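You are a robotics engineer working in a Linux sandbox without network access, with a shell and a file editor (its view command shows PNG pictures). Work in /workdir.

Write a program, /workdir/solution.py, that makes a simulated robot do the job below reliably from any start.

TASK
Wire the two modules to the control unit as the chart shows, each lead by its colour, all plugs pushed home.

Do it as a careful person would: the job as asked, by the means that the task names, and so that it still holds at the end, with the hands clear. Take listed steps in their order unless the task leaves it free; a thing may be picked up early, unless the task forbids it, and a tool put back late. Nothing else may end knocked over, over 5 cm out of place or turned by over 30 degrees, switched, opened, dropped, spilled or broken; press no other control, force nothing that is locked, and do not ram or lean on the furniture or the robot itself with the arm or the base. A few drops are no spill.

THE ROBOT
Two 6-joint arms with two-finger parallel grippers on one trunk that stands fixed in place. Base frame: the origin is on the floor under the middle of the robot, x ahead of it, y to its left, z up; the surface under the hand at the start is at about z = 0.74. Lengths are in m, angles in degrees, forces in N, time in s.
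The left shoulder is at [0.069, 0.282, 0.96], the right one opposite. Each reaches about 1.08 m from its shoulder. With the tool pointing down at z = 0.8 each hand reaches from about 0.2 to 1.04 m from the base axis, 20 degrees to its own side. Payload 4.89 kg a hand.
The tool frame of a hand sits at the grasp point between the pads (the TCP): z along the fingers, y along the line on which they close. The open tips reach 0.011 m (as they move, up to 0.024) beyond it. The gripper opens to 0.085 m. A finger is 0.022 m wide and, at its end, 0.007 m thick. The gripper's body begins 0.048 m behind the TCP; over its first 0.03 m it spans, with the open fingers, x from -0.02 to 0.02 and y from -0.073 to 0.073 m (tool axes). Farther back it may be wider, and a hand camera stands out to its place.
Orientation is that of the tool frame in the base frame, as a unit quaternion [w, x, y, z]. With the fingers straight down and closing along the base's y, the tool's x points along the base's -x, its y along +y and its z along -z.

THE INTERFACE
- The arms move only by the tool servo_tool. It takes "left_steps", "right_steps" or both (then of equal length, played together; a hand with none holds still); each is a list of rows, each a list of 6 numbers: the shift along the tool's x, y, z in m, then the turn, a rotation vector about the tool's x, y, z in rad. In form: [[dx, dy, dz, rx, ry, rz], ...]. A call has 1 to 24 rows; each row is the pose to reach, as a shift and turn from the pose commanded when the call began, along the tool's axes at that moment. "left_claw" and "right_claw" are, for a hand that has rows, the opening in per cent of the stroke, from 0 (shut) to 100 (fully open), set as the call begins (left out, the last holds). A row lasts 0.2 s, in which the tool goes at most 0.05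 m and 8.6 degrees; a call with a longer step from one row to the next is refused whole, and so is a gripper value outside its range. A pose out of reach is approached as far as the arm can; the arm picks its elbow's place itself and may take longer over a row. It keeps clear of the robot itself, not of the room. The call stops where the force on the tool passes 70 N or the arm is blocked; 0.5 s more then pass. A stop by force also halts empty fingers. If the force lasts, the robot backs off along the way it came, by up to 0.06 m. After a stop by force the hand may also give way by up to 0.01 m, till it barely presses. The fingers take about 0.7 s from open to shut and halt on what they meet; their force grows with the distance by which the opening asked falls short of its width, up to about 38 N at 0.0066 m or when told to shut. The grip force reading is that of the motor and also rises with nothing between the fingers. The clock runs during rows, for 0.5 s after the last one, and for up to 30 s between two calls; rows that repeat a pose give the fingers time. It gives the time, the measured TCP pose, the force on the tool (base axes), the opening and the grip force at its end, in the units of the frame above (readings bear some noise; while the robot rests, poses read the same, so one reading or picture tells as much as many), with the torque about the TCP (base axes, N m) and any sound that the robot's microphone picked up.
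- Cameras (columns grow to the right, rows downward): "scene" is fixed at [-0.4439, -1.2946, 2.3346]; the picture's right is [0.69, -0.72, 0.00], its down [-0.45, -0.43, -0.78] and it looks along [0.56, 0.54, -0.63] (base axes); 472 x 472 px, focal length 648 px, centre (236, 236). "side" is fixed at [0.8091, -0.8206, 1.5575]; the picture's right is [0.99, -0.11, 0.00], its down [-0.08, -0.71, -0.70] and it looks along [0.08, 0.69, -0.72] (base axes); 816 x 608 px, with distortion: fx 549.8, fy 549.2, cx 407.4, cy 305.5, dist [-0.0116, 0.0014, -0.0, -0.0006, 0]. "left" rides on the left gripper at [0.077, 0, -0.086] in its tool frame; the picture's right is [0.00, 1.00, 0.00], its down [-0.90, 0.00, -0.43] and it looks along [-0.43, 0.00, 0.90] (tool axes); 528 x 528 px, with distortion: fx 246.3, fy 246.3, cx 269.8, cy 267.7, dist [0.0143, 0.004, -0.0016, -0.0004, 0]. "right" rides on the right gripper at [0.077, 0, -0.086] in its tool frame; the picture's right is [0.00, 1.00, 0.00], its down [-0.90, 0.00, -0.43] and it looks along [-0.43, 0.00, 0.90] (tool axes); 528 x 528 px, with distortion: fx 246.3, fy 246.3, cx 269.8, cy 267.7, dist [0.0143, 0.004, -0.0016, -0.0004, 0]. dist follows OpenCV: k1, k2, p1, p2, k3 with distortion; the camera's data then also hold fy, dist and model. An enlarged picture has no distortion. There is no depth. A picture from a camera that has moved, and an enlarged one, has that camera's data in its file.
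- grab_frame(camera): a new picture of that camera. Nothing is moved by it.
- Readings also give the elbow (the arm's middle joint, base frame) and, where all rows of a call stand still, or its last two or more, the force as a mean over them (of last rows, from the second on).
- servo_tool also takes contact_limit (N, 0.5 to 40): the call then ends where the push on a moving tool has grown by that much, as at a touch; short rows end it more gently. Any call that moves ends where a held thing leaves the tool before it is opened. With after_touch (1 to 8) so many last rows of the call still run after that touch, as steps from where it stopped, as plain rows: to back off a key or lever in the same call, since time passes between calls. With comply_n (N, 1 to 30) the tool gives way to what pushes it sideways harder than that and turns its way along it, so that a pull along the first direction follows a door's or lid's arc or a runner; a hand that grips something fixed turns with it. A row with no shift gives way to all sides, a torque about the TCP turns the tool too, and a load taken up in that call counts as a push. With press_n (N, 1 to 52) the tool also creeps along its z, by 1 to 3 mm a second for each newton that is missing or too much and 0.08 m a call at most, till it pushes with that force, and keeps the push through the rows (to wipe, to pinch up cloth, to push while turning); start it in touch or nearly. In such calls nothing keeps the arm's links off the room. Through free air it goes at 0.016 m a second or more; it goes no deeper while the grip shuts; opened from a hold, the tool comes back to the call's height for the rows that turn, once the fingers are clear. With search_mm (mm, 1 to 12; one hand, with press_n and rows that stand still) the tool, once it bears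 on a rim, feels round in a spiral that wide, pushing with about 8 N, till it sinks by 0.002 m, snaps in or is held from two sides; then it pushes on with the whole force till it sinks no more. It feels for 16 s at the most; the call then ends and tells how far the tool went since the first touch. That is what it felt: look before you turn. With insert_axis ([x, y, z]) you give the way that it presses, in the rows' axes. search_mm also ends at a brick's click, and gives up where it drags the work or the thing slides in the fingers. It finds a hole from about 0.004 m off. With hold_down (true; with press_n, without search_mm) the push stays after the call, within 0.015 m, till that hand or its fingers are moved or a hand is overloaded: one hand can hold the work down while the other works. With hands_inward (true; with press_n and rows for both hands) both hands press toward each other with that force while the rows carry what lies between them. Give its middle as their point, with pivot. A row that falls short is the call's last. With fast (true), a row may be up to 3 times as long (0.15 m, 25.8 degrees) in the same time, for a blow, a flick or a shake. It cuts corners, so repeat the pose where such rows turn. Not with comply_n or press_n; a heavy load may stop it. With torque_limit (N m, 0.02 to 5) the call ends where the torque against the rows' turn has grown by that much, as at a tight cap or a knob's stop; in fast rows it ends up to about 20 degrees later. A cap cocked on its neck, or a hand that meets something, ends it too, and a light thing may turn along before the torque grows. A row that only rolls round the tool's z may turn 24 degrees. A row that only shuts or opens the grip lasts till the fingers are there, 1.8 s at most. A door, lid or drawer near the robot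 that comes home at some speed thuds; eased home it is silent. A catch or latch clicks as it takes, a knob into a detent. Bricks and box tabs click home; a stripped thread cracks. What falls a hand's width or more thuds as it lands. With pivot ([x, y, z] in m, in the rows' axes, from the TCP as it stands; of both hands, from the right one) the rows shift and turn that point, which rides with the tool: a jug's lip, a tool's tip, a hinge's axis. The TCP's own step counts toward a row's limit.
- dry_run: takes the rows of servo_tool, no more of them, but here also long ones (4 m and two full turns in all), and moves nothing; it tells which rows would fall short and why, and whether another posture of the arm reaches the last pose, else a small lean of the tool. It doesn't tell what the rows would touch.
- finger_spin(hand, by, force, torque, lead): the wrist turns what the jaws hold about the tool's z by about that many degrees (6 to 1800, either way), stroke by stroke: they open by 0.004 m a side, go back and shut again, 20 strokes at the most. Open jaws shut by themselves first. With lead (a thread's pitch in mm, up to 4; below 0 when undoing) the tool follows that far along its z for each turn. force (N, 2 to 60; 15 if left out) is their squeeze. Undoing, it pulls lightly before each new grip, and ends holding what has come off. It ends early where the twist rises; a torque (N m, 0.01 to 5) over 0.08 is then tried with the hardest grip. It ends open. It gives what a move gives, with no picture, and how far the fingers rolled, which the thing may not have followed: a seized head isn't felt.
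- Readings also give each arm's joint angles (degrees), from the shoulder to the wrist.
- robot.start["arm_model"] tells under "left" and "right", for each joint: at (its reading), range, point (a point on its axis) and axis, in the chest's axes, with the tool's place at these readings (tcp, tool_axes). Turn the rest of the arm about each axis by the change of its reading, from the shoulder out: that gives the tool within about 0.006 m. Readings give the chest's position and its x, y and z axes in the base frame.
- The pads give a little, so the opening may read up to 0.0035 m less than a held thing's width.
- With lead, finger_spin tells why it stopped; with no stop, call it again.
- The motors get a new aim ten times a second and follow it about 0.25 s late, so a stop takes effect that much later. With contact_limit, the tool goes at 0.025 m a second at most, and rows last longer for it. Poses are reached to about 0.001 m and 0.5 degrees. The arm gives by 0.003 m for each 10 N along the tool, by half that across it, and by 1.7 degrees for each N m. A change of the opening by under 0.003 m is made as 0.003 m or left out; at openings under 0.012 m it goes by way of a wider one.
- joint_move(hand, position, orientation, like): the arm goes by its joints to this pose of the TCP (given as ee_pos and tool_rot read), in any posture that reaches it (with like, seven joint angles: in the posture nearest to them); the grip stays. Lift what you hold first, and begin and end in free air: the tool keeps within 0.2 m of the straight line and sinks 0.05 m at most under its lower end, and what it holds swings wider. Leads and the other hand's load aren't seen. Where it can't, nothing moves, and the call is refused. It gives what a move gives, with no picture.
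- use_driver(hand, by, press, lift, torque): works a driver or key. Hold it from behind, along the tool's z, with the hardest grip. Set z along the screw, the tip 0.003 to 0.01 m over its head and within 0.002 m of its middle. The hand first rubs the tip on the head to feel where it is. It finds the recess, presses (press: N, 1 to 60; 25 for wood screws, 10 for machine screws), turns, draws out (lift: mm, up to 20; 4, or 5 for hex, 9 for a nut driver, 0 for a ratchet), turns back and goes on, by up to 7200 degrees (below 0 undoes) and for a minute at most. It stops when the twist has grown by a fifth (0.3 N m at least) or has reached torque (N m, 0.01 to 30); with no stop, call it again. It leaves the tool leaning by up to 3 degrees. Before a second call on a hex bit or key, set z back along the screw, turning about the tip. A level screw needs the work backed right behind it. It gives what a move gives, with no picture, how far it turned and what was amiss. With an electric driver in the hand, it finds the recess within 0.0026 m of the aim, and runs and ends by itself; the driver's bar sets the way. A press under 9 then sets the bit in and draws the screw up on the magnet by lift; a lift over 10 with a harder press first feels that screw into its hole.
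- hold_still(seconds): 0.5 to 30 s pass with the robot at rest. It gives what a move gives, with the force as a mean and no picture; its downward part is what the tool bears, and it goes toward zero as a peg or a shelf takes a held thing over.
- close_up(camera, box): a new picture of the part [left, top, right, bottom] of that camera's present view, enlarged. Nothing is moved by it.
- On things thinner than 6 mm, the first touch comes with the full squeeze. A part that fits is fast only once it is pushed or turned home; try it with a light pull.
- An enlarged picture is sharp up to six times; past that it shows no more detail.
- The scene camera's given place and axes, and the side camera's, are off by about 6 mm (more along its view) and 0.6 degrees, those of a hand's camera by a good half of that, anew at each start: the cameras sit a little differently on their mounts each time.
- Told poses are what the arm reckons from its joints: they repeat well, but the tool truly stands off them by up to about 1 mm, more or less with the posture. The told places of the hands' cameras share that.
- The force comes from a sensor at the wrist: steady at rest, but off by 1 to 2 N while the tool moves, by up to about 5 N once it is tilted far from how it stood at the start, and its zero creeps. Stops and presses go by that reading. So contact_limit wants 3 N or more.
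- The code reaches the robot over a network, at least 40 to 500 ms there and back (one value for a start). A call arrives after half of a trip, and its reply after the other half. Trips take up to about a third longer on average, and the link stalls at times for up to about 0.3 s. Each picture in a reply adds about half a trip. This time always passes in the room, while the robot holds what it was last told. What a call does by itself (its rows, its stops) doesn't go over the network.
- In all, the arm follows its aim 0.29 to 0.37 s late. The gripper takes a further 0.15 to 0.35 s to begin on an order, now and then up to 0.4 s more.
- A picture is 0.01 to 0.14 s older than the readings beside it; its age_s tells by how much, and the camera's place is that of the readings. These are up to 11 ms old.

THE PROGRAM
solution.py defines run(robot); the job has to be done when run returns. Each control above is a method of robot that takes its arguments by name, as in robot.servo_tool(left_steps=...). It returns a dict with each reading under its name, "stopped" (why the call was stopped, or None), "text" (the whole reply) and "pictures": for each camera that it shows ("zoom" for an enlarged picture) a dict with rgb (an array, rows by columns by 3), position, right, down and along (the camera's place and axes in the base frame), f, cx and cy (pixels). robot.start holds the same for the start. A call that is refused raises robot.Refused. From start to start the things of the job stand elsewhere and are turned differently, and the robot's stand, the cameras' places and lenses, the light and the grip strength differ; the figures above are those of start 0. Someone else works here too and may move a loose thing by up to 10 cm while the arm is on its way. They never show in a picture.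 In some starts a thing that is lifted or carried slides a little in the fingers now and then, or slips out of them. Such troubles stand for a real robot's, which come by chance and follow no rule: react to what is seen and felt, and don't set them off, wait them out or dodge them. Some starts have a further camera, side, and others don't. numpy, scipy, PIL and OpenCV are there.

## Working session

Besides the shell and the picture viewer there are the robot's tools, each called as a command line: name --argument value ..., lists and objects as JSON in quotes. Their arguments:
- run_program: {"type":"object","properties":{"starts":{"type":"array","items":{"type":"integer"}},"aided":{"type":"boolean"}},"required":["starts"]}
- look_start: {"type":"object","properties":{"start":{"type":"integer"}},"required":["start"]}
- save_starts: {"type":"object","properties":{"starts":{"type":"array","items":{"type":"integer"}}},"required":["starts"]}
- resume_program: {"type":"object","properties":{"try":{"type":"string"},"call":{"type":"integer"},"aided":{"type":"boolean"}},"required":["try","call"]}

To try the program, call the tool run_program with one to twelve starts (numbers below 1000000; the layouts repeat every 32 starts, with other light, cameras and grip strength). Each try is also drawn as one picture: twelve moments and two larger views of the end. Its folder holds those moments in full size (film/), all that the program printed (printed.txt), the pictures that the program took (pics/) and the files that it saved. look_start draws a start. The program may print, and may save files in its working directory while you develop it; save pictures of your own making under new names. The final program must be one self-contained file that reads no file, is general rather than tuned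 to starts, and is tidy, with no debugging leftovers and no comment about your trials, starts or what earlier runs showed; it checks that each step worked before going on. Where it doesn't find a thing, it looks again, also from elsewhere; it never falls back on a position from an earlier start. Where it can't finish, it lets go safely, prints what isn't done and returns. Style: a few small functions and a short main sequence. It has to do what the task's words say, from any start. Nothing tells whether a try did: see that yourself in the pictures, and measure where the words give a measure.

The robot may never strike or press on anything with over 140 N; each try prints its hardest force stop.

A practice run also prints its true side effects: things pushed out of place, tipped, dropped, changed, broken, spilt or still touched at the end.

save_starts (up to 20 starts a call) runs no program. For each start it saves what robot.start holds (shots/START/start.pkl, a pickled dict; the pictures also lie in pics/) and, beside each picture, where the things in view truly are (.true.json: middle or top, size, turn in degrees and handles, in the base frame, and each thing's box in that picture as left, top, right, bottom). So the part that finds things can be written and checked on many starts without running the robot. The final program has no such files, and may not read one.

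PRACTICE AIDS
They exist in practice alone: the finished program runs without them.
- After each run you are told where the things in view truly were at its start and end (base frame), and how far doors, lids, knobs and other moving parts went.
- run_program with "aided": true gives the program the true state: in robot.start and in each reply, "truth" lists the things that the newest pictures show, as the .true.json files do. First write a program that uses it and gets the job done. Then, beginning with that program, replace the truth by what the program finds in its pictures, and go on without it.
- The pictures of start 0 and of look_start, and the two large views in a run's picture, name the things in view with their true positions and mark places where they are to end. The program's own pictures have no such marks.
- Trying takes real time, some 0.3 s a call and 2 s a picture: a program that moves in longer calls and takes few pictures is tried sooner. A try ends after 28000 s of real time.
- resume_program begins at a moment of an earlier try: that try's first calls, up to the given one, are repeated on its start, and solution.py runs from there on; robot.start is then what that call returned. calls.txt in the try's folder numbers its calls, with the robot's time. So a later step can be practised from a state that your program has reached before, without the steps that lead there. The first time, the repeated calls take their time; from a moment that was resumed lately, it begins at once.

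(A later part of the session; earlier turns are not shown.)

View /workdir/tmp/m.png

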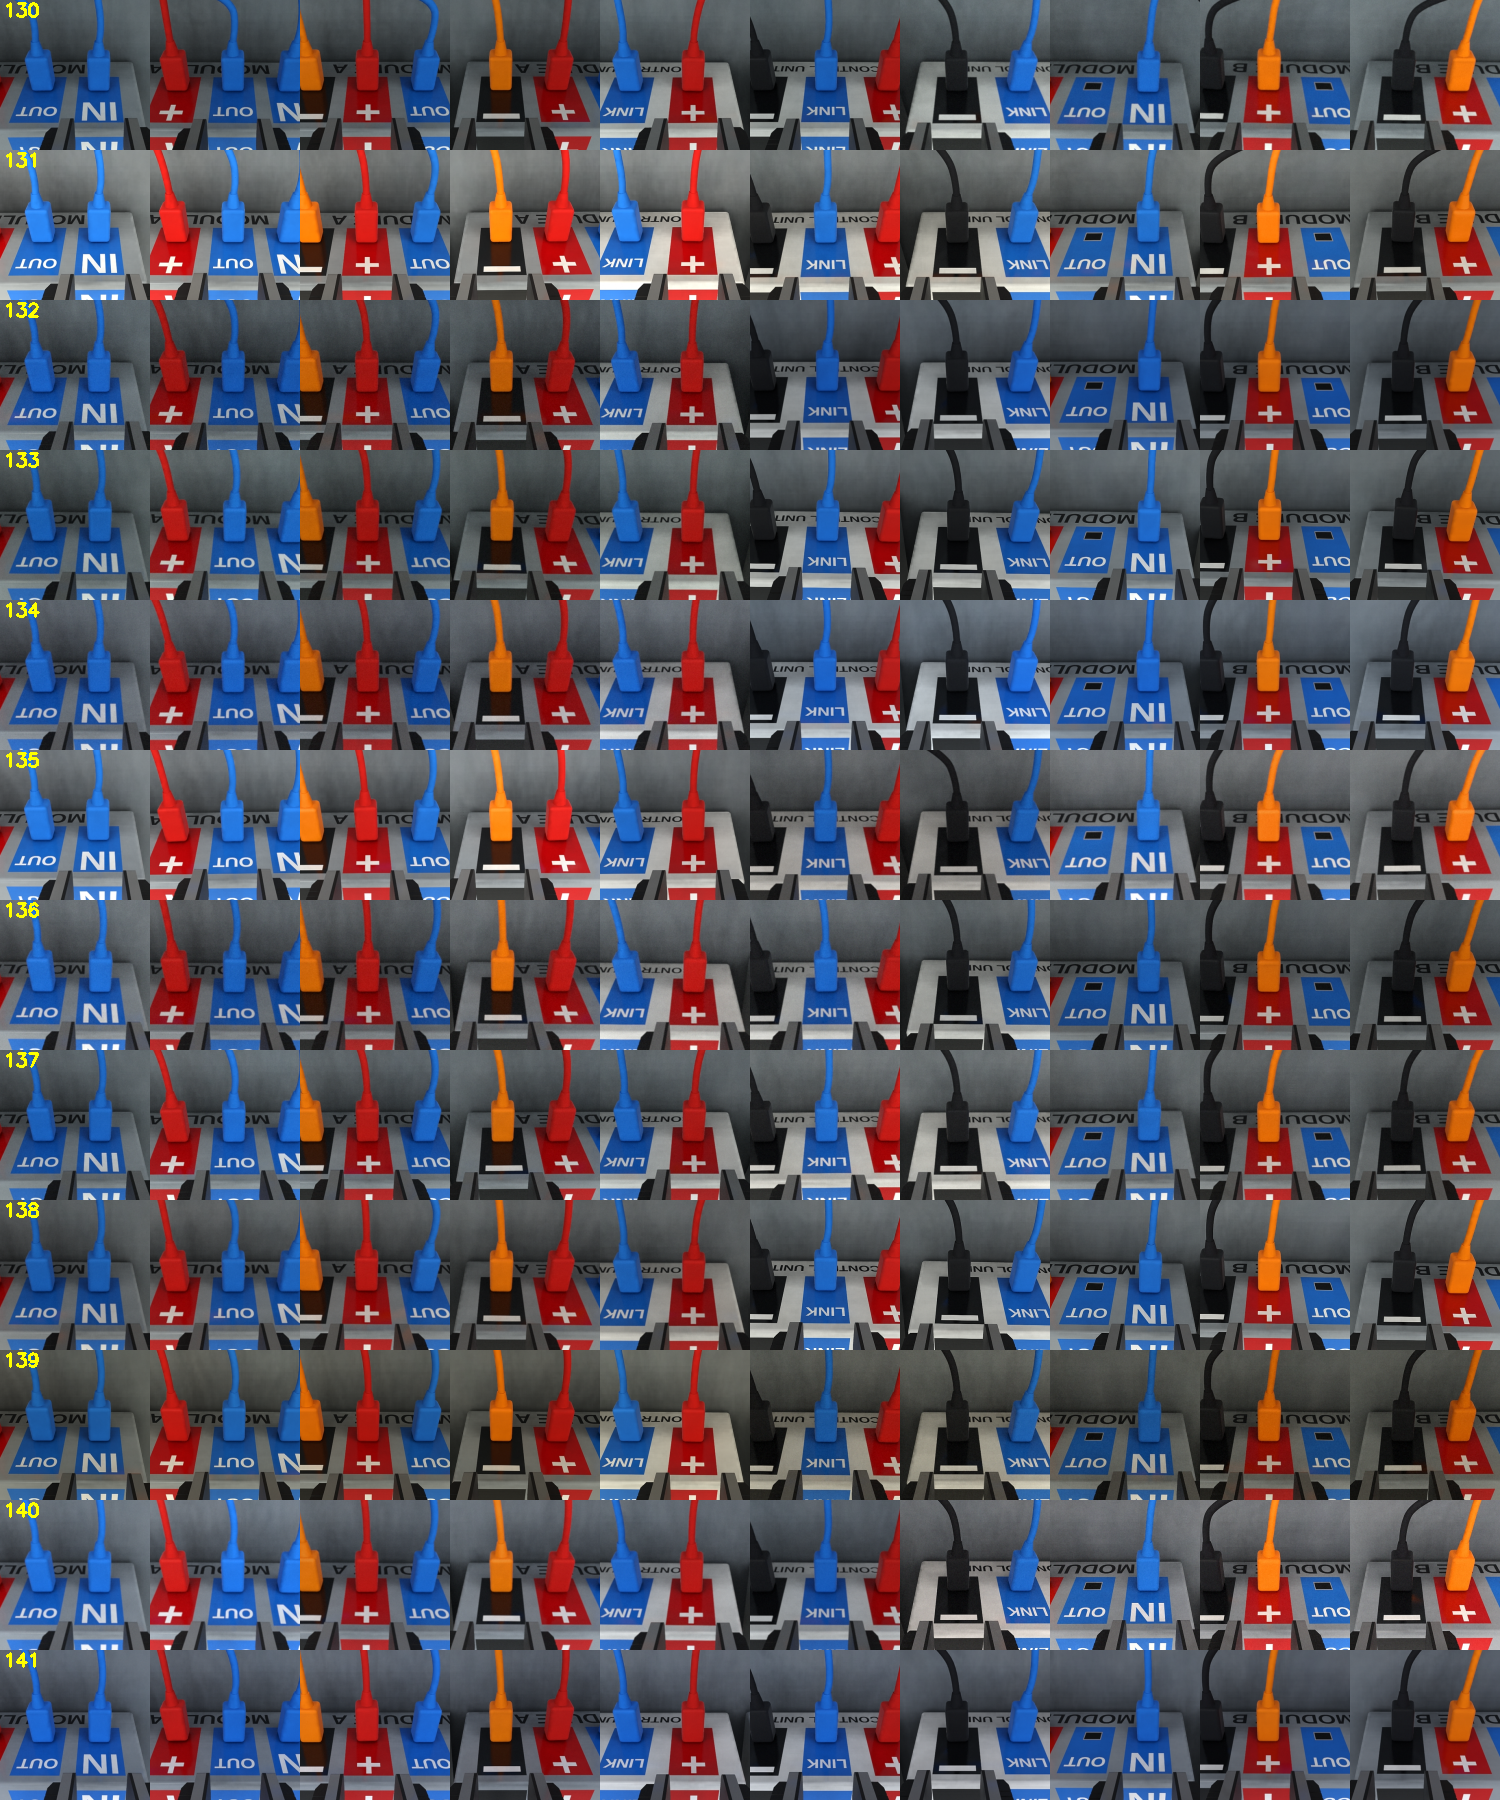

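View /workdir/runs/028_start135/film.png

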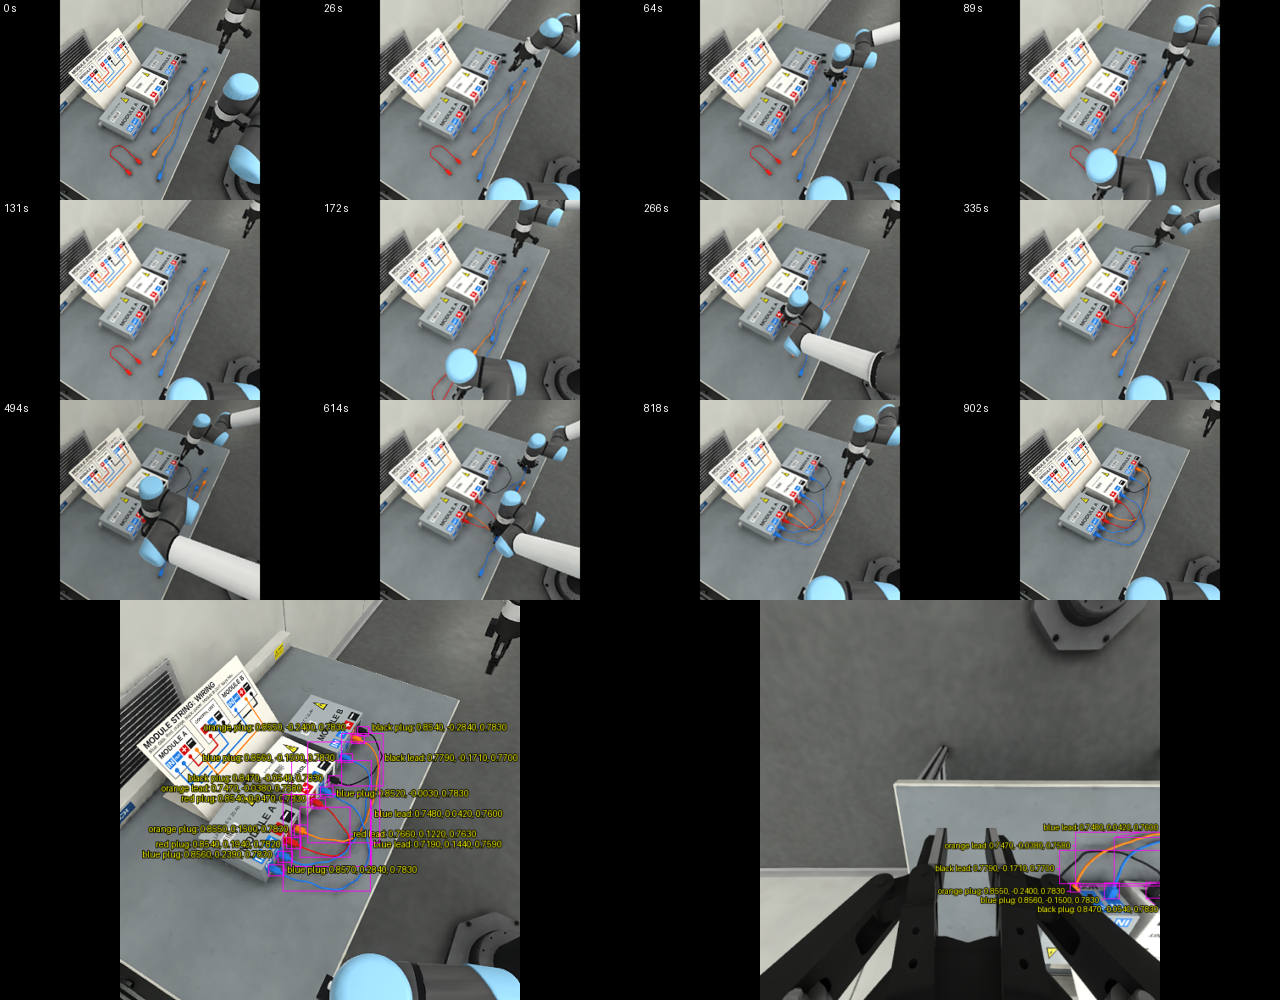

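run_program --starts '[142,143,144,145,146,147,148,149,150,151,152,153]'

```text
start 142: the program ran to its end; ended at 965 s after 430 calls; force stops 0; side effects: none; picture: runs/029_start142/film.png
truly, at the start (base frame, m): red lead middle [0.936, 0.391, 0.744]; red plug middle [0.846, 0.437, 0.748], turned 83.0 degrees; red plug middle [0.837, 0.367, 0.748], turned 83.0 degrees; blue lead middle [0.779, 0.067, 0.743]; blue plug middle [0.762, 0.352, 0.748], turned 3.0 degrees; blue plug middle [0.794, -0.22, 0.748], turned -177.0 degrees; black lead middle [1.026, -0.385, 0.744]; black plug middle [0.928, -0.413, 0.748], turned 126.0 degrees; black plug middle [0.969, -0.469, 0.748], turned 126.0 degrees; blue lead middle [0.682, 0.024, 0.743]; blue plug middle [0.687, 0.311, 0.748], turned 1.0 degrees; blue plug middle [0.677, -0.262, 0.748], turned 179.0 degrees; orange lead middle [0.736, -0.05, 0.743]; orange plug middle [0.679, 0.229, 0.748], turned 13.0 degrees; orange plug middle [0.795, -0.328, 0.748], turned -168.0 degrees
truly, at the end (base frame, m): red lead middle [0.722, 0.122, 0.764]; red plug middle [0.809, 0.056, 0.783], turned -93.0 degrees; red plug middle [0.815, 0.189, 0.782], turned -83.0 degrees; blue lead middle [0.707, 0.043, 0.76]; blue plug middle [0.813, 0.234, 0.783], turned -84.0 degrees; blue plug middle [0.842, -0.134, 0.783], turned -99.0 degrees; black lead middle [0.734, -0.151, 0.768]; black plug middle [0.817, -0.265, 0.783], turned -103.0 degrees; black plug middle [0.805, -0.045, 0.783], turned -91.0 degrees; blue lead middle [0.673, 0.128, 0.759]; blue plug middle [0.808, 0.279, 0.783], turned -84.0 degrees; blue plug middle [0.808, 0.005, 0.783], turned -92.0 degrees; orange lead middle [0.703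, -0.034, 0.76]; orange plug middle [0.82, 0.145, 0.783], turned -84.0 degrees; orange plug middle [0.825, -0.222, 0.783], turned -100.0 degrees
the fingers didn't close squarely on the black plug for B -

start 143: the program ran to its end; ended at 766 s after 406 calls; force stops 0; side effects: none; picture: runs/029_start143/film.png
truly, at the start (base frame, m): red lead middle [0.912, 0.481, 0.744]; red plug middle [0.812, 0.461, 0.748], turned 121.0 degrees; red plug middle [0.848, 0.401, 0.748], turned 121.0 degrees; blue lead middle [0.79, 0.077, 0.743]; blue plug middle [0.767, 0.362, 0.748], turned 4.0 degrees; blue plug middle [0.811, -0.209, 0.748], turned -176.0 degrees; black lead middle [1.022, -0.455, 0.744]; black plug middle [0.94, -0.394, 0.748], turned 73.0 degrees; black plug middle [0.92, -0.461, 0.748], turned 73.0 degrees; blue lead middle [0.67, 0.016, 0.743]; blue plug middle [0.665, 0.303, 0.748], turned 1.0 degrees; blue plug middle [0.675, -0.27, 0.748], turned -179.0 degrees; orange lead middle [0.762, -0.079, 0.743]; orange plug middle [0.763, 0.206, 0.748], turned 0.0 degrees; orange plug middle [0.764, -0.363, 0.748], turned -180.0 degrees
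truly, at the end (base frame, m): red lead middle [0.745, 0.114, 0.767]; red plug middle [0.846, 0.047, 0.783], turned -87.0 degrees; red plug middle [0.82, 0.195, 0.783], turned -88.0 degrees; blue lead middle [0.729, 0.039, 0.758]; blue plug middle [0.821, 0.24, 0.783], turned -89.0 degrees; blue plug middle [0.856, -0.15, 0.783], turned -90.0 degrees; black lead middle [0.779, -0.171, 0.77]; black plug middle [0.854, -0.285, 0.783], turned -92.0 degrees; black plug middle [0.853, -0.054, 0.783], turned -83.0 degrees; blue lead middle [0.703, 0.133, 0.759]; blue plug middle [0.821, 0.286, 0.783], turned -89.0 degrees; blue plug middle [0.852, -0.003, 0.783], turned -86.0 degrees; orange lead middle [0.729, -0.05, 0.759]; orange plug middle [0.82, 0.15, 0.783], turned -89.0 degrees; orange plug middle [0.855, -0.24, 0.783], turned -90.0 degrees

start 144: the program ran to its end; ended at 1029 s after 584 calls; force stops 0; side effects: none; picture: runs/029_start144/film.png
truly, at the start (base frame, m): red lead middle [1.055, 0.444, 0.744]; red plug middle [0.954, 0.436, 0.748], turned 115.0 degrees; red plug middle [0.983, 0.372, 0.748], turned 115.0 degrees; blue lead middle [0.786, 0.114, 0.743]; blue plug middle [0.744, 0.397, 0.748], turned 8.0 degrees; blue plug middle [0.826, -0.17, 0.748], turned -172.0 degrees; black lead middle [1.036, -0.379, 0.744]; black plug middle [0.934, -0.373, 0.748], turned 107.0 degrees; black plug middle [0.955, -0.44, 0.748], turned 107.0 degrees; blue lead middle [0.678, 0.055, 0.743]; blue plug middle [0.65, 0.34, 0.748], turned 6.0 degrees; blue plug middle [0.705, -0.23, 0.748], turned -174.0 degrees; orange lead middle [0.739, -0.127, 0.743]; orange plug middle [0.747, 0.157, 0.748], turned -1.0 degrees; orange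 plug middle [0.734, -0.412, 0.748], turned 179.0 degrees
truly, at the end (base frame, m): red lead middle [0.757, 0.104, 0.767]; red plug middle [0.855, 0.05, 0.782], turned -91.0 degrees; red plug middle [0.842, 0.174, 0.783], turned -79.0 degrees; blue lead middle [0.725, 0.03, 0.759]; blue plug middle [0.835, 0.218, 0.783], turned -79.0 degrees; blue plug middle [0.857, -0.15, 0.783], turned -91.0 degrees; black lead middle [0.783, -0.167, 0.772]; black plug middle [0.855, -0.285, 0.783], turned -91.0 degrees; black plug middle [0.855, -0.05, 0.783], turned -89.0 degrees; blue lead middle [0.702, 0.115, 0.766]; blue plug middle [0.826, 0.262, 0.783], turned -79.0 degrees; blue plug middle [0.857, 0.0, 0.783], turned -90.0 degrees; orange lead middle [0.631, 0.119, 0.679]; orange plug middle [0.851, 0.13, 0.783], turned -79.0 degrees; orange plug middle [0.563, 0.11, 0.444], turned 73.0 degrees
the orange plug for B + isn't seen
the orange plug for B + isn't seen
the orange plug for B + isn't seen
the orange plug for B + isn't seen
the orange plug for B + isn't seen
the orange plug for B + isn't seen
the orange plug for B + isn't seen
the orange plug for B + isn't seen
Not done: the orange plug for B + isn't home.

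start 145: the program ran to its end; ended at 742 s after 410 calls; force stops 0; side effects: none; picture: runs/029_start145/film.png
truly, at the start (base frame, m): red lead middle [0.996, 0.394, 0.744]; red plug middle [0.899, 0.423, 0.748], turned 93.0 degrees; red plug middle [0.903, 0.353, 0.748], turned 93.0 degrees; blue lead middle [0.776, 0.087, 0.743]; blue plug middle [0.781, 0.373, 0.748], turned -1.0 degrees; blue plug middle [0.77, -0.199, 0.748], turned 179.0 degrees; black lead middle [0.935, -0.431, 0.744]; black plug middle [0.844, -0.384, 0.748], turned 83.0 degrees; black plug middle [0.835, -0.454, 0.748], turned 83.0 degrees; blue lead middle [0.722, 0.063, 0.743]; blue plug middle [0.738, 0.349, 0.748], turned -5.0 degrees; blue plug middle [0.709, -0.223, 0.748], turned 177.0 degrees; orange lead middle [0.747, -0.094, 0.743]; orange plug middle [0.738, 0.19, 0.748], turned 2.0 degrees; orange plug middle [0.758, -0.379, 0.748], turned -178.0 degrees; second string module middle [0.948, -0.222, 0.786], turned -90.0 degrees
truly, at the end (base frame, m): red lead middle [0.742, 0.124, 0.766]; red plug middle [0.833, 0.052, 0.783], turned -92.0 degrees; red plug middle [0.83, 0.197, 0.783], turned -88.0 degrees; blue lead middle [0.726, 0.041, 0.758]; blue plug middle [0.831, 0.242, 0.783], turned -88.0 degrees; blue plug middle [0.834, -0.153, 0.783], turned -91.0 degrees; black lead middle [0.762, -0.166, 0.769]; black plug middle [0.832, -0.288, 0.783], turned -90.0 degrees; black plug middle [0.83, -0.049, 0.783], turned -90.0 degrees; blue lead middle [0.696, 0.143, 0.759]; blue plug middle [0.83, 0.287, 0.783], turned -88.0 degrees; blue plug middle [0.833, 0.002, 0.783], turned -91.0 degrees; orange lead middle [0.725, -0.046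, 0.759]; orange plug middle [0.831, 0.152, 0.783], turned -88.0 degrees; orange plug middle [0.832, -0.244, 0.783], turned -90.0 degrees

start 146: the program ran to its end; ended at 847 s after 417 calls; force stops 0; side effects: none; picture: runs/029_start146/film.png
truly, at the start (base frame, m): red lead middle [0.989, 0.464, 0.744]; red plug middle [0.891, 0.437, 0.748], turned 125.0 degrees; red plug middle [0.932, 0.38, 0.748], turned 125.0 degrees; blue lead middle [0.83, 0.104, 0.743]; blue plug middle [0.799, 0.387, 0.748], turned 0.0 degrees; blue plug middle [0.838, -0.177, 0.748], turned 172.0 degrees; black lead middle [0.977, -0.482, 0.744]; black plug middle [0.896, -0.42, 0.748], turned 73.0 degrees; black plug middle [0.875, -0.487, 0.748], turned 73.0 degrees; blue lead middle [0.804, 0.02, 0.744]; blue plug middle [0.846, 0.303, 0.748], turned -13.0 degrees; blue plug middle [0.795, -0.265, 0.748], turned -179.0 degrees; orange lead middle [0.731, 0.035, 0.743]; orange plug middle [0.732, 0.32, 0.748], turned 0.0 degrees; orange plug middle [0.731, -0.249, 0.748], turned 180.0 degrees
truly, at the end (base frame, m): red lead middle [0.766, 0.124, 0.767]; red plug middle [0.856, 0.05, 0.783], turned -91.0 degrees; red plug middle [0.855, 0.194, 0.783], turned -89.0 degrees; blue lead middle [0.733, 0.118, 0.757]; blue plug middle [0.856, 0.285, 0.783], turned -91.0 degrees; blue plug middle [0.857, 0.0, 0.783], turned -90.0 degrees; black lead middle [0.765, -0.155, 0.77]; black plug middle [0.829, -0.27, 0.783], turned -95.0 degrees; black plug middle [0.855, -0.051, 0.783], turned -89.0 degrees; blue lead middle [0.732, 0.057, 0.758]; blue plug middle [0.857, 0.239, 0.783], turned -89.0 degrees; blue plug middle [0.836, -0.136, 0.783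], turned -93.0 degrees; orange lead middle [0.729, -0.034, 0.761]; orange plug middle [0.855, 0.15, 0.783], turned -90.0 degrees; orange plug middle [0.831, -0.226, 0.783], turned -92.0 degrees

start 147: the program ran to its end; ended at 712 s after 384 calls; force stops 0; side effects: none; picture: runs/029_start147/film.png
truly, at the start (base frame, m): red lead middle [0.912, 0.456, 0.744]; red plug middle [0.813, 0.476, 0.748], turned 98.0 degrees; red plug middle [0.823, 0.407, 0.748], turned 98.0 degrees; blue lead middle [0.77, 0.119, 0.743]; blue plug middle [0.719, 0.4, 0.748], turned 15.0 degrees; blue plug middle [0.815, -0.164, 0.748], turned -170.0 degrees; black lead middle [0.858, -0.383, 0.744]; black plug middle [0.756, -0.391, 0.748], turned 115.0 degrees; black plug middle [0.785, -0.455, 0.748], turned 115.0 degrees; blue lead middle [0.656, 0.046, 0.743]; blue plug middle [0.646, 0.333, 0.748], turned 2.0 degrees; blue plug middle [0.666, -0.24, 0.748], turned -178.0 degrees; orange lead middle [0.756, 0.023, 0.743]; orange plug middle [0.727, 0.306, 0.748], turned 5.0 degrees; orange plug middle [0.785, -0.26, 0.748], turned -174.0 degrees
truly, at the end (base frame, m): red lead middle [0.757, 0.116, 0.767]; red plug middle [0.849, 0.044, 0.783], turned -88.0 degrees; red plug middle [0.842, 0.193, 0.783], turned -90.0 degrees; blue lead middle [0.735, 0.041, 0.758]; blue plug middle [0.844, 0.238, 0.783], turned -91.0 degrees; blue plug middle [0.849, -0.151, 0.783], turned -93.0 degrees; black lead middle [0.772, -0.169, 0.77]; black plug middle [0.84, -0.285, 0.783], turned -96.0 degrees; black plug middle [0.854, -0.057, 0.783], turned -85.0 degrees; blue lead middle [0.716, 0.135, 0.759]; blue plug middle [0.845, 0.283, 0.783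], turned -91.0 degrees; blue plug middle [0.854, -0.006, 0.783], turned -87.0 degrees; orange lead middle [0.732, -0.044, 0.761]; orange plug middle [0.841, 0.148, 0.783], turned -91.0 degrees; orange plug middle [0.843, -0.241, 0.784], turned -93.0 degrees

start 148: the program ran to its end; ended at 872 s after 469 calls; force stops 0; side effects: none; picture: runs/029_start148/film.png
truly, at the start (base frame, m): red lead middle [0.944, 0.48, 0.744]; red plug middle [0.847, 0.451, 0.748], turned 127.0 degrees; red plug middle [0.888, 0.395, 0.748], turned 127.0 degrees; blue lead middle [0.759, 0.095, 0.743]; blue plug middle [0.739, 0.381, 0.748], turned 4.0 degrees; blue plug middle [0.778, -0.191, 0.748], turned -176.0 degrees; black lead middle [0.963, -0.368, 0.744]; black plug middle [0.861, -0.374, 0.748], turned 114.0 degrees; black plug middle [0.889, -0.438, 0.748], turned 114.0 degrees; blue lead middle [0.817, 0.007, 0.743]; blue plug middle [0.817, 0.293, 0.748], turned 0.0 degrees; blue plug middle [0.818, -0.28, 0.748], turned -180.0 degrees; orange lead middle [0.704, 0.051, 0.743]; orange plug middle [0.689, 0.335, 0.748], turned 3.0 degrees; orange plug middle [0.721, -0.234, 0.748], turned -177.0 degrees
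truly, at the end (base frame, m): red lead middle [0.752, 0.12, 0.767]; red plug middle [0.841, 0.05, 0.783], turned -87.0 degrees; red plug middle [0.841, 0.196, 0.782], turned -86.0 degrees; blue lead middle [0.709, 0.136, 0.757]; blue plug middle [0.841, 0.286, 0.783], turned -89.0 degrees; blue plug middle [0.846, 0.0, 0.783], turned -86.0 degrees; black lead middle [0.768, -0.166, 0.769]; black plug middle [0.84, -0.278, 0.783], turned -98.0 degrees; black plug middle [0.847, -0.051, 0.783], turned -84.0 degrees; blue lead middle [0.736, 0.046, 0.758]; blue plug middle [0.842, 0.241, 0.783], turned -88.0 degrees; blue plug middle [0.855, -0.144, 0.783], turned -96.0 degrees; orange lead middle [0.731, -0.037, 0.761]; orange plug middle [0.842, 0.152, 0.783], turned -88.0 degrees; orange plug middle [0.845, -0.234, 0.783], turned -96.0 degrees

start 149: the program ran to its end; ended at 933 s after 474 calls; force stops 0; side effects: none; picture: runs/029_start149/film.png
truly, at the start (base frame, m): red lead middle [0.989, 0.379, 0.744]; red plug middle [0.888, 0.392, 0.748], turned 102.0 degrees; red plug middle [0.903, 0.324, 0.748], turned 102.0 degrees; blue lead middle [0.778, 0.026, 0.745]; blue plug middle [0.805, 0.309, 0.748], turned -8.0 degrees; blue plug middle [0.761, -0.258, 0.748], turned 177.0 degrees; black lead middle [0.943, -0.433, 0.744]; black plug middle [0.847, -0.399, 0.748], turned 91.0 degrees; black plug middle [0.848, -0.469, 0.748], turned 91.0 degrees; blue lead middle [0.718, 0.081, 0.743]; blue plug middle [0.724, 0.367, 0.748], turned -1.0 degrees; blue plug middle [0.713, -0.206, 0.748], turned 179.0 degrees; orange lead middle [0.78, -0.158, 0.745]; orange plug middle [0.808, 0.123, 0.748], turned -8.0 degrees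; orange plug middle [0.758, -0.441, 0.748], turned 175.0 degrees; second string module middle [0.949, -0.259, 0.786], turned -92.0 degrees
truly, at the end (base frame, m): red lead middle [0.75, 0.069, 0.765]; red plug middle [0.855, 0.006, 0.783], turned -92.0 degrees; red plug middle [0.824, 0.145, 0.782], turned -87.0 degrees; blue lead middle [0.72, 0.007, 0.757]; blue plug middle [0.825, 0.191, 0.783], turned -88.0 degrees; blue plug middle [0.838, -0.188, 0.783], turned -92.0 degrees; black lead middle [0.768, -0.206, 0.769]; black plug middle [0.832, -0.323, 0.783], turned -94.0 degrees; black plug middle [0.851, -0.095, 0.783], turned -90.0 degrees; blue lead middle [0.703, 0.093, 0.758]; blue plug middle [0.824, 0.236, 0.783], turned -88.0 degrees; blue plug middle [0.854, -0.044, 0.783], turned -93.0 degrees; orange lead middle [0.733, -0.09, 0.758]; orange plug middle [0.825, 0.101, 0.783], turned -87.0 degrees; orange plug middle [0.833, -0.278, 0.784], turned -92.0 degrees
box unit isn't where it was

start 150: the program ran to its end; ended at 842 s after 422 calls; force stops 0; side effects: none; picture: runs/029_start150/film.png
truly, at the start (base frame, m): red lead middle [1.01, 0.38, 0.744]; red plug middle [0.909, 0.395, 0.748], turned 102.0 degrees; red plug middle [0.923, 0.326, 0.748], turned 102.0 degrees; blue lead middle [0.811, -0.045, 0.743]; blue plug middle [0.828, 0.241, 0.748], turned -4.0 degrees; blue plug middle [0.793, -0.331, 0.748], turned 176.0 degrees; black lead middle [1.027, -0.519, 0.744]; black plug middle [0.926, -0.511, 0.748], turned 105.0 degrees; black plug middle [0.944, -0.578, 0.748], turned 105.0 degrees; blue lead middle [0.657, -0.135, 0.743]; blue plug middle [0.631, 0.15, 0.748], turned 5.0 degrees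; blue plug middle [0.683, -0.421, 0.748], turned -175.0 degrees; orange lead middle [0.766, -0.15, 0.743]; orange plug middle [0.763, 0.135, 0.748], turned 1.0 degrees; orange plug middle [0.772, -0.435, 0.748], turned -179.0 degrees
truly, at the end (base frame, m): red lead middle [0.763, 0.016, 0.765]; red plug middle [0.855, -0.05, 0.783], turned -90.0 degrees; red plug middle [0.852, 0.085, 0.783], turned -86.0 degrees; blue lead middle [0.73, -0.056, 0.758]; blue plug middle [0.852, 0.131, 0.783], turned -87.0 degrees; blue plug middle [0.848, -0.233, 0.783], turned -94.0 degrees; black lead middle [0.768, -0.254, 0.769]; black plug middle [0.837, -0.367, 0.783], turned -96.0 degrees; black plug middle [0.855, -0.151, 0.783], turned -89.0 degrees; blue lead middle [0.718, 0.03, 0.759]; blue plug middle [0.85, 0.176, 0.783], turned -87.0 degrees; blue plug middle [0.856, -0.1, 0.783], turned -90.0 degrees; orange lead middle [0.73, -0.138, 0.758]; orange plug middle [0.854, 0.041, 0.783], turned -87.0 degrees; orange plug middle [0.84, -0.323, 0.783], turned -94.0 degrees
stopped in row 2 (right hand): the held thing left the tool; the commanded pose is now the measured one
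the blue plug for B IN slipped out

start 151: the program ran to its end; ended at 738 s after 357 calls; force stops 0; side effects: none; picture: runs/029_start151/film.png
truly, at the start (base frame, m): red lead middle [1.006, 0.412, 0.744]; red plug middle [0.92, 0.466, 0.748], turned 78.0 degrees; red plug middle [0.905, 0.398, 0.748], turned 78.0 degrees; blue lead middle [0.776, 0.057, 0.743]; blue plug middle [0.743, 0.341, 0.748], turned 6.0 degrees; blue plug middle [0.808, -0.228, 0.748], turned -174.0 degrees; black lead middle [0.943, -0.392, 0.744]; black plug middle [0.844, -0.367, 0.748], turned 96.0 degrees; black plug middle [0.851, -0.436, 0.748], turned 96.0 degrees; blue lead middle [0.723, 0.111, 0.744]; blue plug middle [0.696, 0.394, 0.748], turned 13.0 degrees; blue plug middle [0.688, -0.171, 0.748], turned 166.0 degrees; orange lead middle [0.731, -0.061, 0.743]; orange plug middle [0.666, 0.211, 0.748], turned 5.0 degrees; orange plug middle [0.755, -0.336, 0.748], turned 166.0 degrees
truly, at the end (base frame, m): red lead middle [0.762, 0.123, 0.768]; red plug middle [0.855, 0.049, 0.783], turned -91.0 degrees; red plug middle [0.846, 0.2, 0.783], turned -89.0 degrees; blue lead middle [0.746, 0.039, 0.756]; blue plug middle [0.848, 0.245, 0.783], turned -90.0 degrees; blue plug middle [0.856, -0.15, 0.783], turned -90.0 degrees; black lead middle [0.782, -0.167, 0.77]; black plug middle [0.854, -0.285, 0.783], turned -92.0 degrees; black plug middle [0.855, -0.051, 0.783], turned -88.0 degrees; blue lead middle [0.719, 0.144, 0.757]; blue plug middle [0.848, 0.29, 0.783], turned -90.0 degrees; blue plug middle [0.857, -0.001, 0.783], turned -90.0 degrees; orange lead middle [0.742, -0.044, 0.762]; orange plug middle [0.846, 0.155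, 0.783], turned -90.0 degrees; orange plug middle [0.855, -0.24, 0.783], turned -90.0 degrees

start 152: the program ran to its end; ended at 810 s after 424 calls; force stops 0; side effects: none; picture: runs/029_start152/film.png
truly, at the start (base frame, m): red lead middle [0.905, 0.317, 0.744]; red plug middle [0.815, 0.364, 0.748], turned 83.0 degrees; red plug middle [0.806, 0.294, 0.748], turned 83.0 degrees; blue lead middle [0.794, -0.092, 0.743]; blue plug middle [0.796, 0.194, 0.748], turned -1.0 degrees; blue plug middle [0.791, -0.379, 0.748], turned 179.0 degrees; black lead middle [1.02, -0.525, 0.744]; black plug middle [0.919, -0.51, 0.748], turned 102.0 degrees; black plug middle [0.934, -0.579, 0.748], turned 102.0 degrees; blue lead middle [0.702, -0.103, 0.743]; blue plug middle [0.711, 0.183, 0.748], turned -2.0 degrees; blue plug middle [0.693, -0.389, 0.748], turned 178.0 degrees; orange lead middle [0.751, -0.185, 0.743]; orange plug middle [0.758, 0.099, 0.748], turned -1.0 degrees; orange plug middle [0.746, -0.47, 0.748], turned 179.0 degrees
truly, at the end (base frame, m): red lead middle [0.765, 0.022, 0.765]; red plug middle [0.855, -0.05, 0.782], turned -92.0 degrees; red plug middle [0.855, 0.094, 0.783], turned -88.0 degrees; blue lead middle [0.747, -0.062, 0.758]; blue plug middle [0.857, 0.139, 0.783], turned -89.0 degrees; blue plug middle [0.856, -0.25, 0.783], turned -90.0 degrees; black lead middle [0.783, -0.267, 0.769]; black plug middle [0.854, -0.385, 0.783], turned -92.0 degrees; black plug middle [0.855, -0.151, 0.783], turned -88.0 degrees; blue lead middle [0.722, 0.041, 0.758]; blue plug middle [0.857, 0.185, 0.783], turned -90.0 degrees; blue plug middle [0.857, -0.1, 0.783], turned -90.0 degrees; orange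 lead middle [0.745, -0.145, 0.76]; orange plug middle [0.855, 0.05, 0.783], turned -90.0 degrees; orange plug middle [0.855, -0.34, 0.783], turned -90.0 degrees

start 153: the program ran to its end; ended at 1013 s after 460 calls; force stops 0; side effects: none; picture: runs/029_start153/film.png
truly, at the start (base frame, m): red lead middle [1.054, 0.367, 0.744]; red plug middle [0.983, 0.431, 0.748], turned 61.0 degrees; red plug middle [0.949, 0.37, 0.748], turned 61.0 degrees; blue lead middle [0.8, 0.158, 0.743]; blue plug middle [0.816, 0.444, 0.748], turned -3.0 degrees; blue plug middle [0.783, -0.128, 0.748], turned 177.0 degrees; black lead middle [0.915, -0.397, 0.744]; black plug middle [0.816, -0.372, 0.748], turned 96.0 degrees; black plug middle [0.824, -0.442, 0.748], turned 96.0 degrees; blue lead middle [0.818, 0.062, 0.743]; blue plug middle [0.83, 0.349, 0.748], turned -2.0 degrees; blue plug middle [0.806, -0.224, 0.748], turned 178.0 degrees; orange lead middle [0.71, -0.096, 0.743]; orange plug middle [0.737, 0.188, 0.748], turned -5.0 degrees; orange plug middle [0.684, -0.38, 0.748], turned 175.0 degrees
truly, at the end (base frame, m): red lead middle [0.749, 0.129, 0.769]; red plug middle [0.823, 0.057, 0.783], turned -96.0 degrees; red plug middle [0.855, 0.195, 0.783], turned -90.0 degrees; blue lead middle [0.747, 0.041, 0.76]; blue plug middle [0.857, 0.24, 0.783], turned -90.0 degrees; blue plug middle [0.856, -0.15, 0.783], turned -90.0 degrees; black lead middle [0.768, -0.167, 0.772]; black plug middle [0.854, -0.285, 0.783], turned -91.0 degrees; black plug middle [0.814, -0.043, 0.783], turned -92.0 degrees; blue lead middle [0.721, 0.117, 0.761]; blue plug middle [0.856, 0.284, 0.783], turned -89.0 degrees; blue plug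 middle [0.821, 0.007, 0.783], turned -94.0 degrees; orange lead middle [0.743, -0.045, 0.769]; orange plug middle [0.855, 0.15, 0.783], turned -90.0 degrees; orange plug middle [0.855, -0.24, 0.783], turned -90.0 degrees
```

```bash
cd /workdir && cmp solution.py tmp/final_v8.py && echo same; ls runs/029_start144/pics | sort -n | tr '\n' ' ' | sed 's/\.png//g; s/[0-9]*_[a-z]*\.json //g' | cut -c1-2500
```

```text
same
000_left 000_right 000_scene 000_side 003_left 006_zoom 008_zoom 011_zoom 013_zoom 017_right 020_zoom 022_zoom 025_zoom 027_zoom 031_left 034_right 035_left 039_zoom 041_zoom 055_left 057_right 060_right 064_zoom 066_zoom 079_right 082_left 084_left 087_left 089_zoom 092_zoom 104_left 106_zoom 108_zoom 115_zoom 118_zoom 131_zoom 134_left 137_zoom 139_zoom 144_zoom 147_zoom 157_zoom 159_right 161_right 163_zoom 165_zoom 177_right 179_zoom 182_zoom 188_zoom 191_zoom 204_zoom 207_right 209_zoom 211_zoom 216_zoom 219_zoom 229_zoom 232_left 234_zoom 236_zoom 242_zoom 245_zoom 255_zoom 259_right 261_left 262_right 264_left 266_left 268_zoom 270_zoom 274_right 277_zoom 279_zoom 289_zoom 292_zoom 303_zoom 307_zoom 310_zoom 322_zoom 324_right 327_left 329_left 332_zoom 334_zoom 338_right 340_zoom 342_zoom 349_zoom 352_zoom 362_zoom 365_zoom 369_zoom 371_zoom 380_zoom 382_right 384_right 387_right 389_right 391_right 395_left 397_left 399_left 401_left 403_left 405_right 407_right 409_left 412_right 414_right 417_right 419_right 421_right 424_left 426_left 428_left 430_left 432_left 434_right 436_right 438_left 442_right 444_right 446_right 448_right 450_right 453_left 455_left 457_left 459_left 461_left 463_right 465_right 468_left 471_right 473_right 475_right 477_right 479_right 482_left 484_left 486_left 488_left 490_left 492_right 495_right 497_left 500_right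 502_right 504_right 506_right 508_right 511_left 513_left 515_left 517_left 519_left 521_right 524_right 526_left 528_zoom 530_zoom 532_zoom 534_zoom 537_zoom 539_zoom 542_zoom 544_zoom 547_right 549_right 551_right 553_right 556_right 559_left 561_left 563_left 565_left 567_left 569_right 571_right 573_left 576_right 578_right 580_right 582_right 585_right 588_left 590_left 592_left 594_left 596_left 598_right 600_right 602_left 605_right 607_right 609_right 611_right 613_right 617_left 619_left 621_left 623_left 625_left 627_right 629_right 631_left 634_zoom 
```

View /workdir/runs/029_start144/film.png

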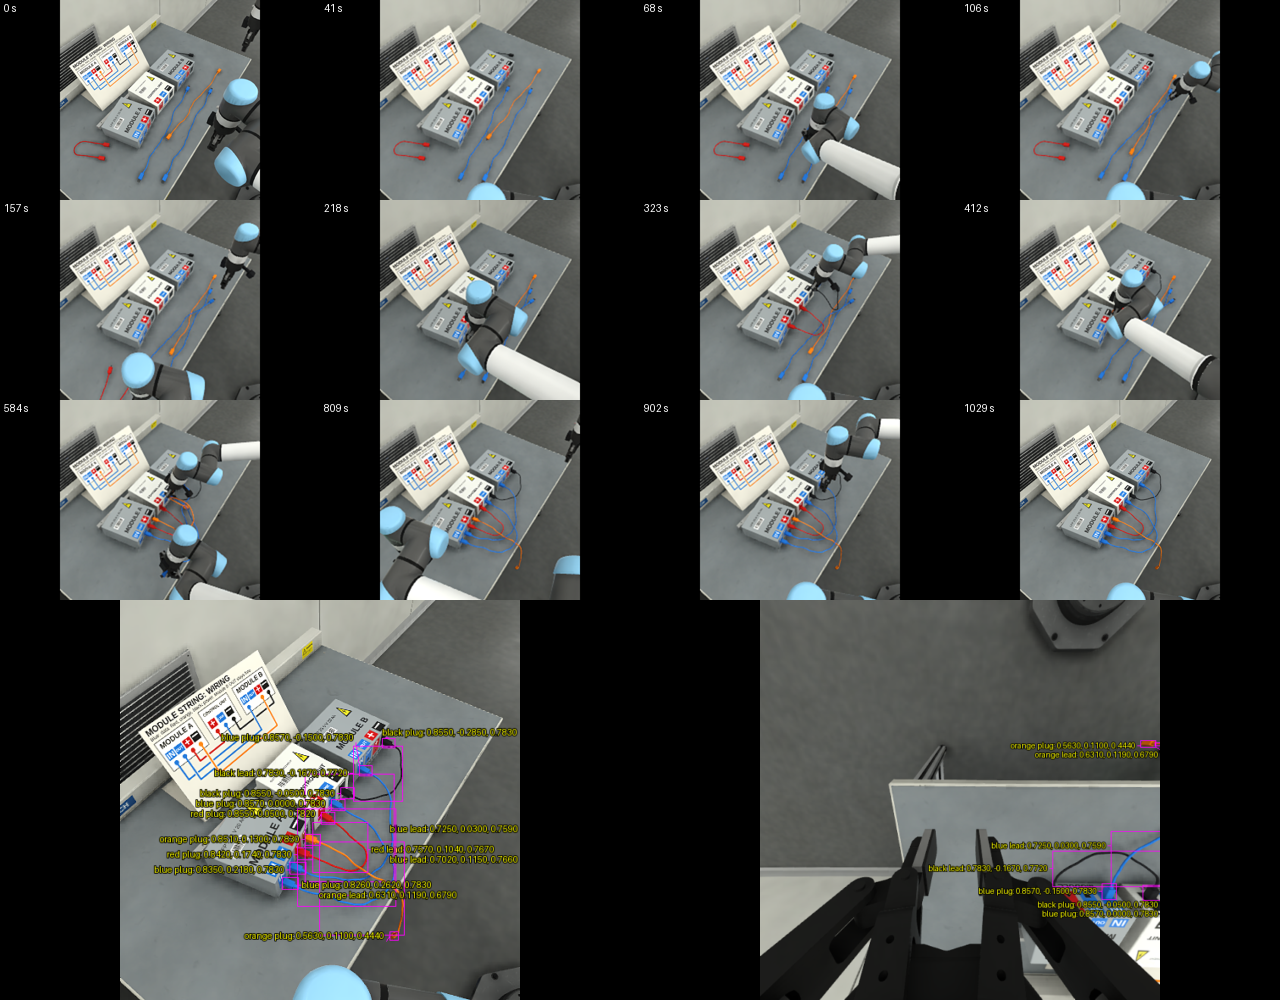

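```bash
cd /workdir; ls; cmp solution.py tmp/final_v8.py && echo same; wc -l src/*.py; cat tmp/off.py
```

```text
__pycache__
build.py
lib.py
montage.py
pics
runs
shots
solution.py
src
start0
tmp
same
  128 src/1_base.py
  339 src/2_vision.py
  380 src/3_robot.py
  773 src/4_job.py
 1620 total
# offline bench for a run without log
import sys,json,glob,pickle,os;sys.path.insert(0,'/workdir')
from solution import *
import solution
from PIL import Image
def pics(run): return sorted([p for p in glob.glob(run+'/pics/*.png') if '/000_' not in p],key=lambda p:int(p.split('/')[-1].split('_')[0]))
def lens(f):
    d=json.load(open(f[:-4]+'.json')); d['rgb']=np.array(Image.open(f).convert('RGB')); return d
def setup(run):
    if os.path.exists(run+'/off.pkl'): boxes,errs=pickle.load(open(run+'/off.pkl','rb'))
    else:
        ps=pics(run); errs=[np.zeros(6),np.zeros(6)]; boxes={}; s=[]
        for k,mod in enumerate('AB'):
            v=View(lens(ps[5*k]),errs[k])
            if k==0: boxes['unit']=search_box(boxes,v,'unit')
            boxes[mod]=search_box(boxes,v,mod)
            for j,name in enumerate((mod,mod,mod,'unit')):
                v=View(lens(ps[5*k+1+j]),errs[k]); b=search_box(boxes,v,name)
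                if b is not None: boxes[name]=b; s.append((v,name,b))
        print(np.round(calibrate(boxes,s,errs),2)); pickle.dump((boxes,errs),open(run+'/off.pkl','wb'))
    class R: start=pickle.load(open(sorted(glob.glob('/workdir/shots/*/start.pkl'))[0],'rb'))
    b=Bench(R); b.boxes.update(boxes); b.edge=0.6
    for h,e in zip(b.hands.values(),errs): h.mount_error[:]=e
    def view(n,side=None):
        f=[p for p in pics(run) if int(p.split('/')[-1].split('_')[0])==n][0]; d=lens(f)
        side=side or (LEFT if 'left' in f or ('zoom' in f and d['position'][1]>b.middle) else RIGHT)
        h=b.hands[side]; v=View(d,h.mount_error); tool=v.told@inverse(h.mount)
        if 'zoom' not in f: v.gripper=[apply(tool,p) for p in gripper_parts(STROKE)]
        return v
    return b,view
```

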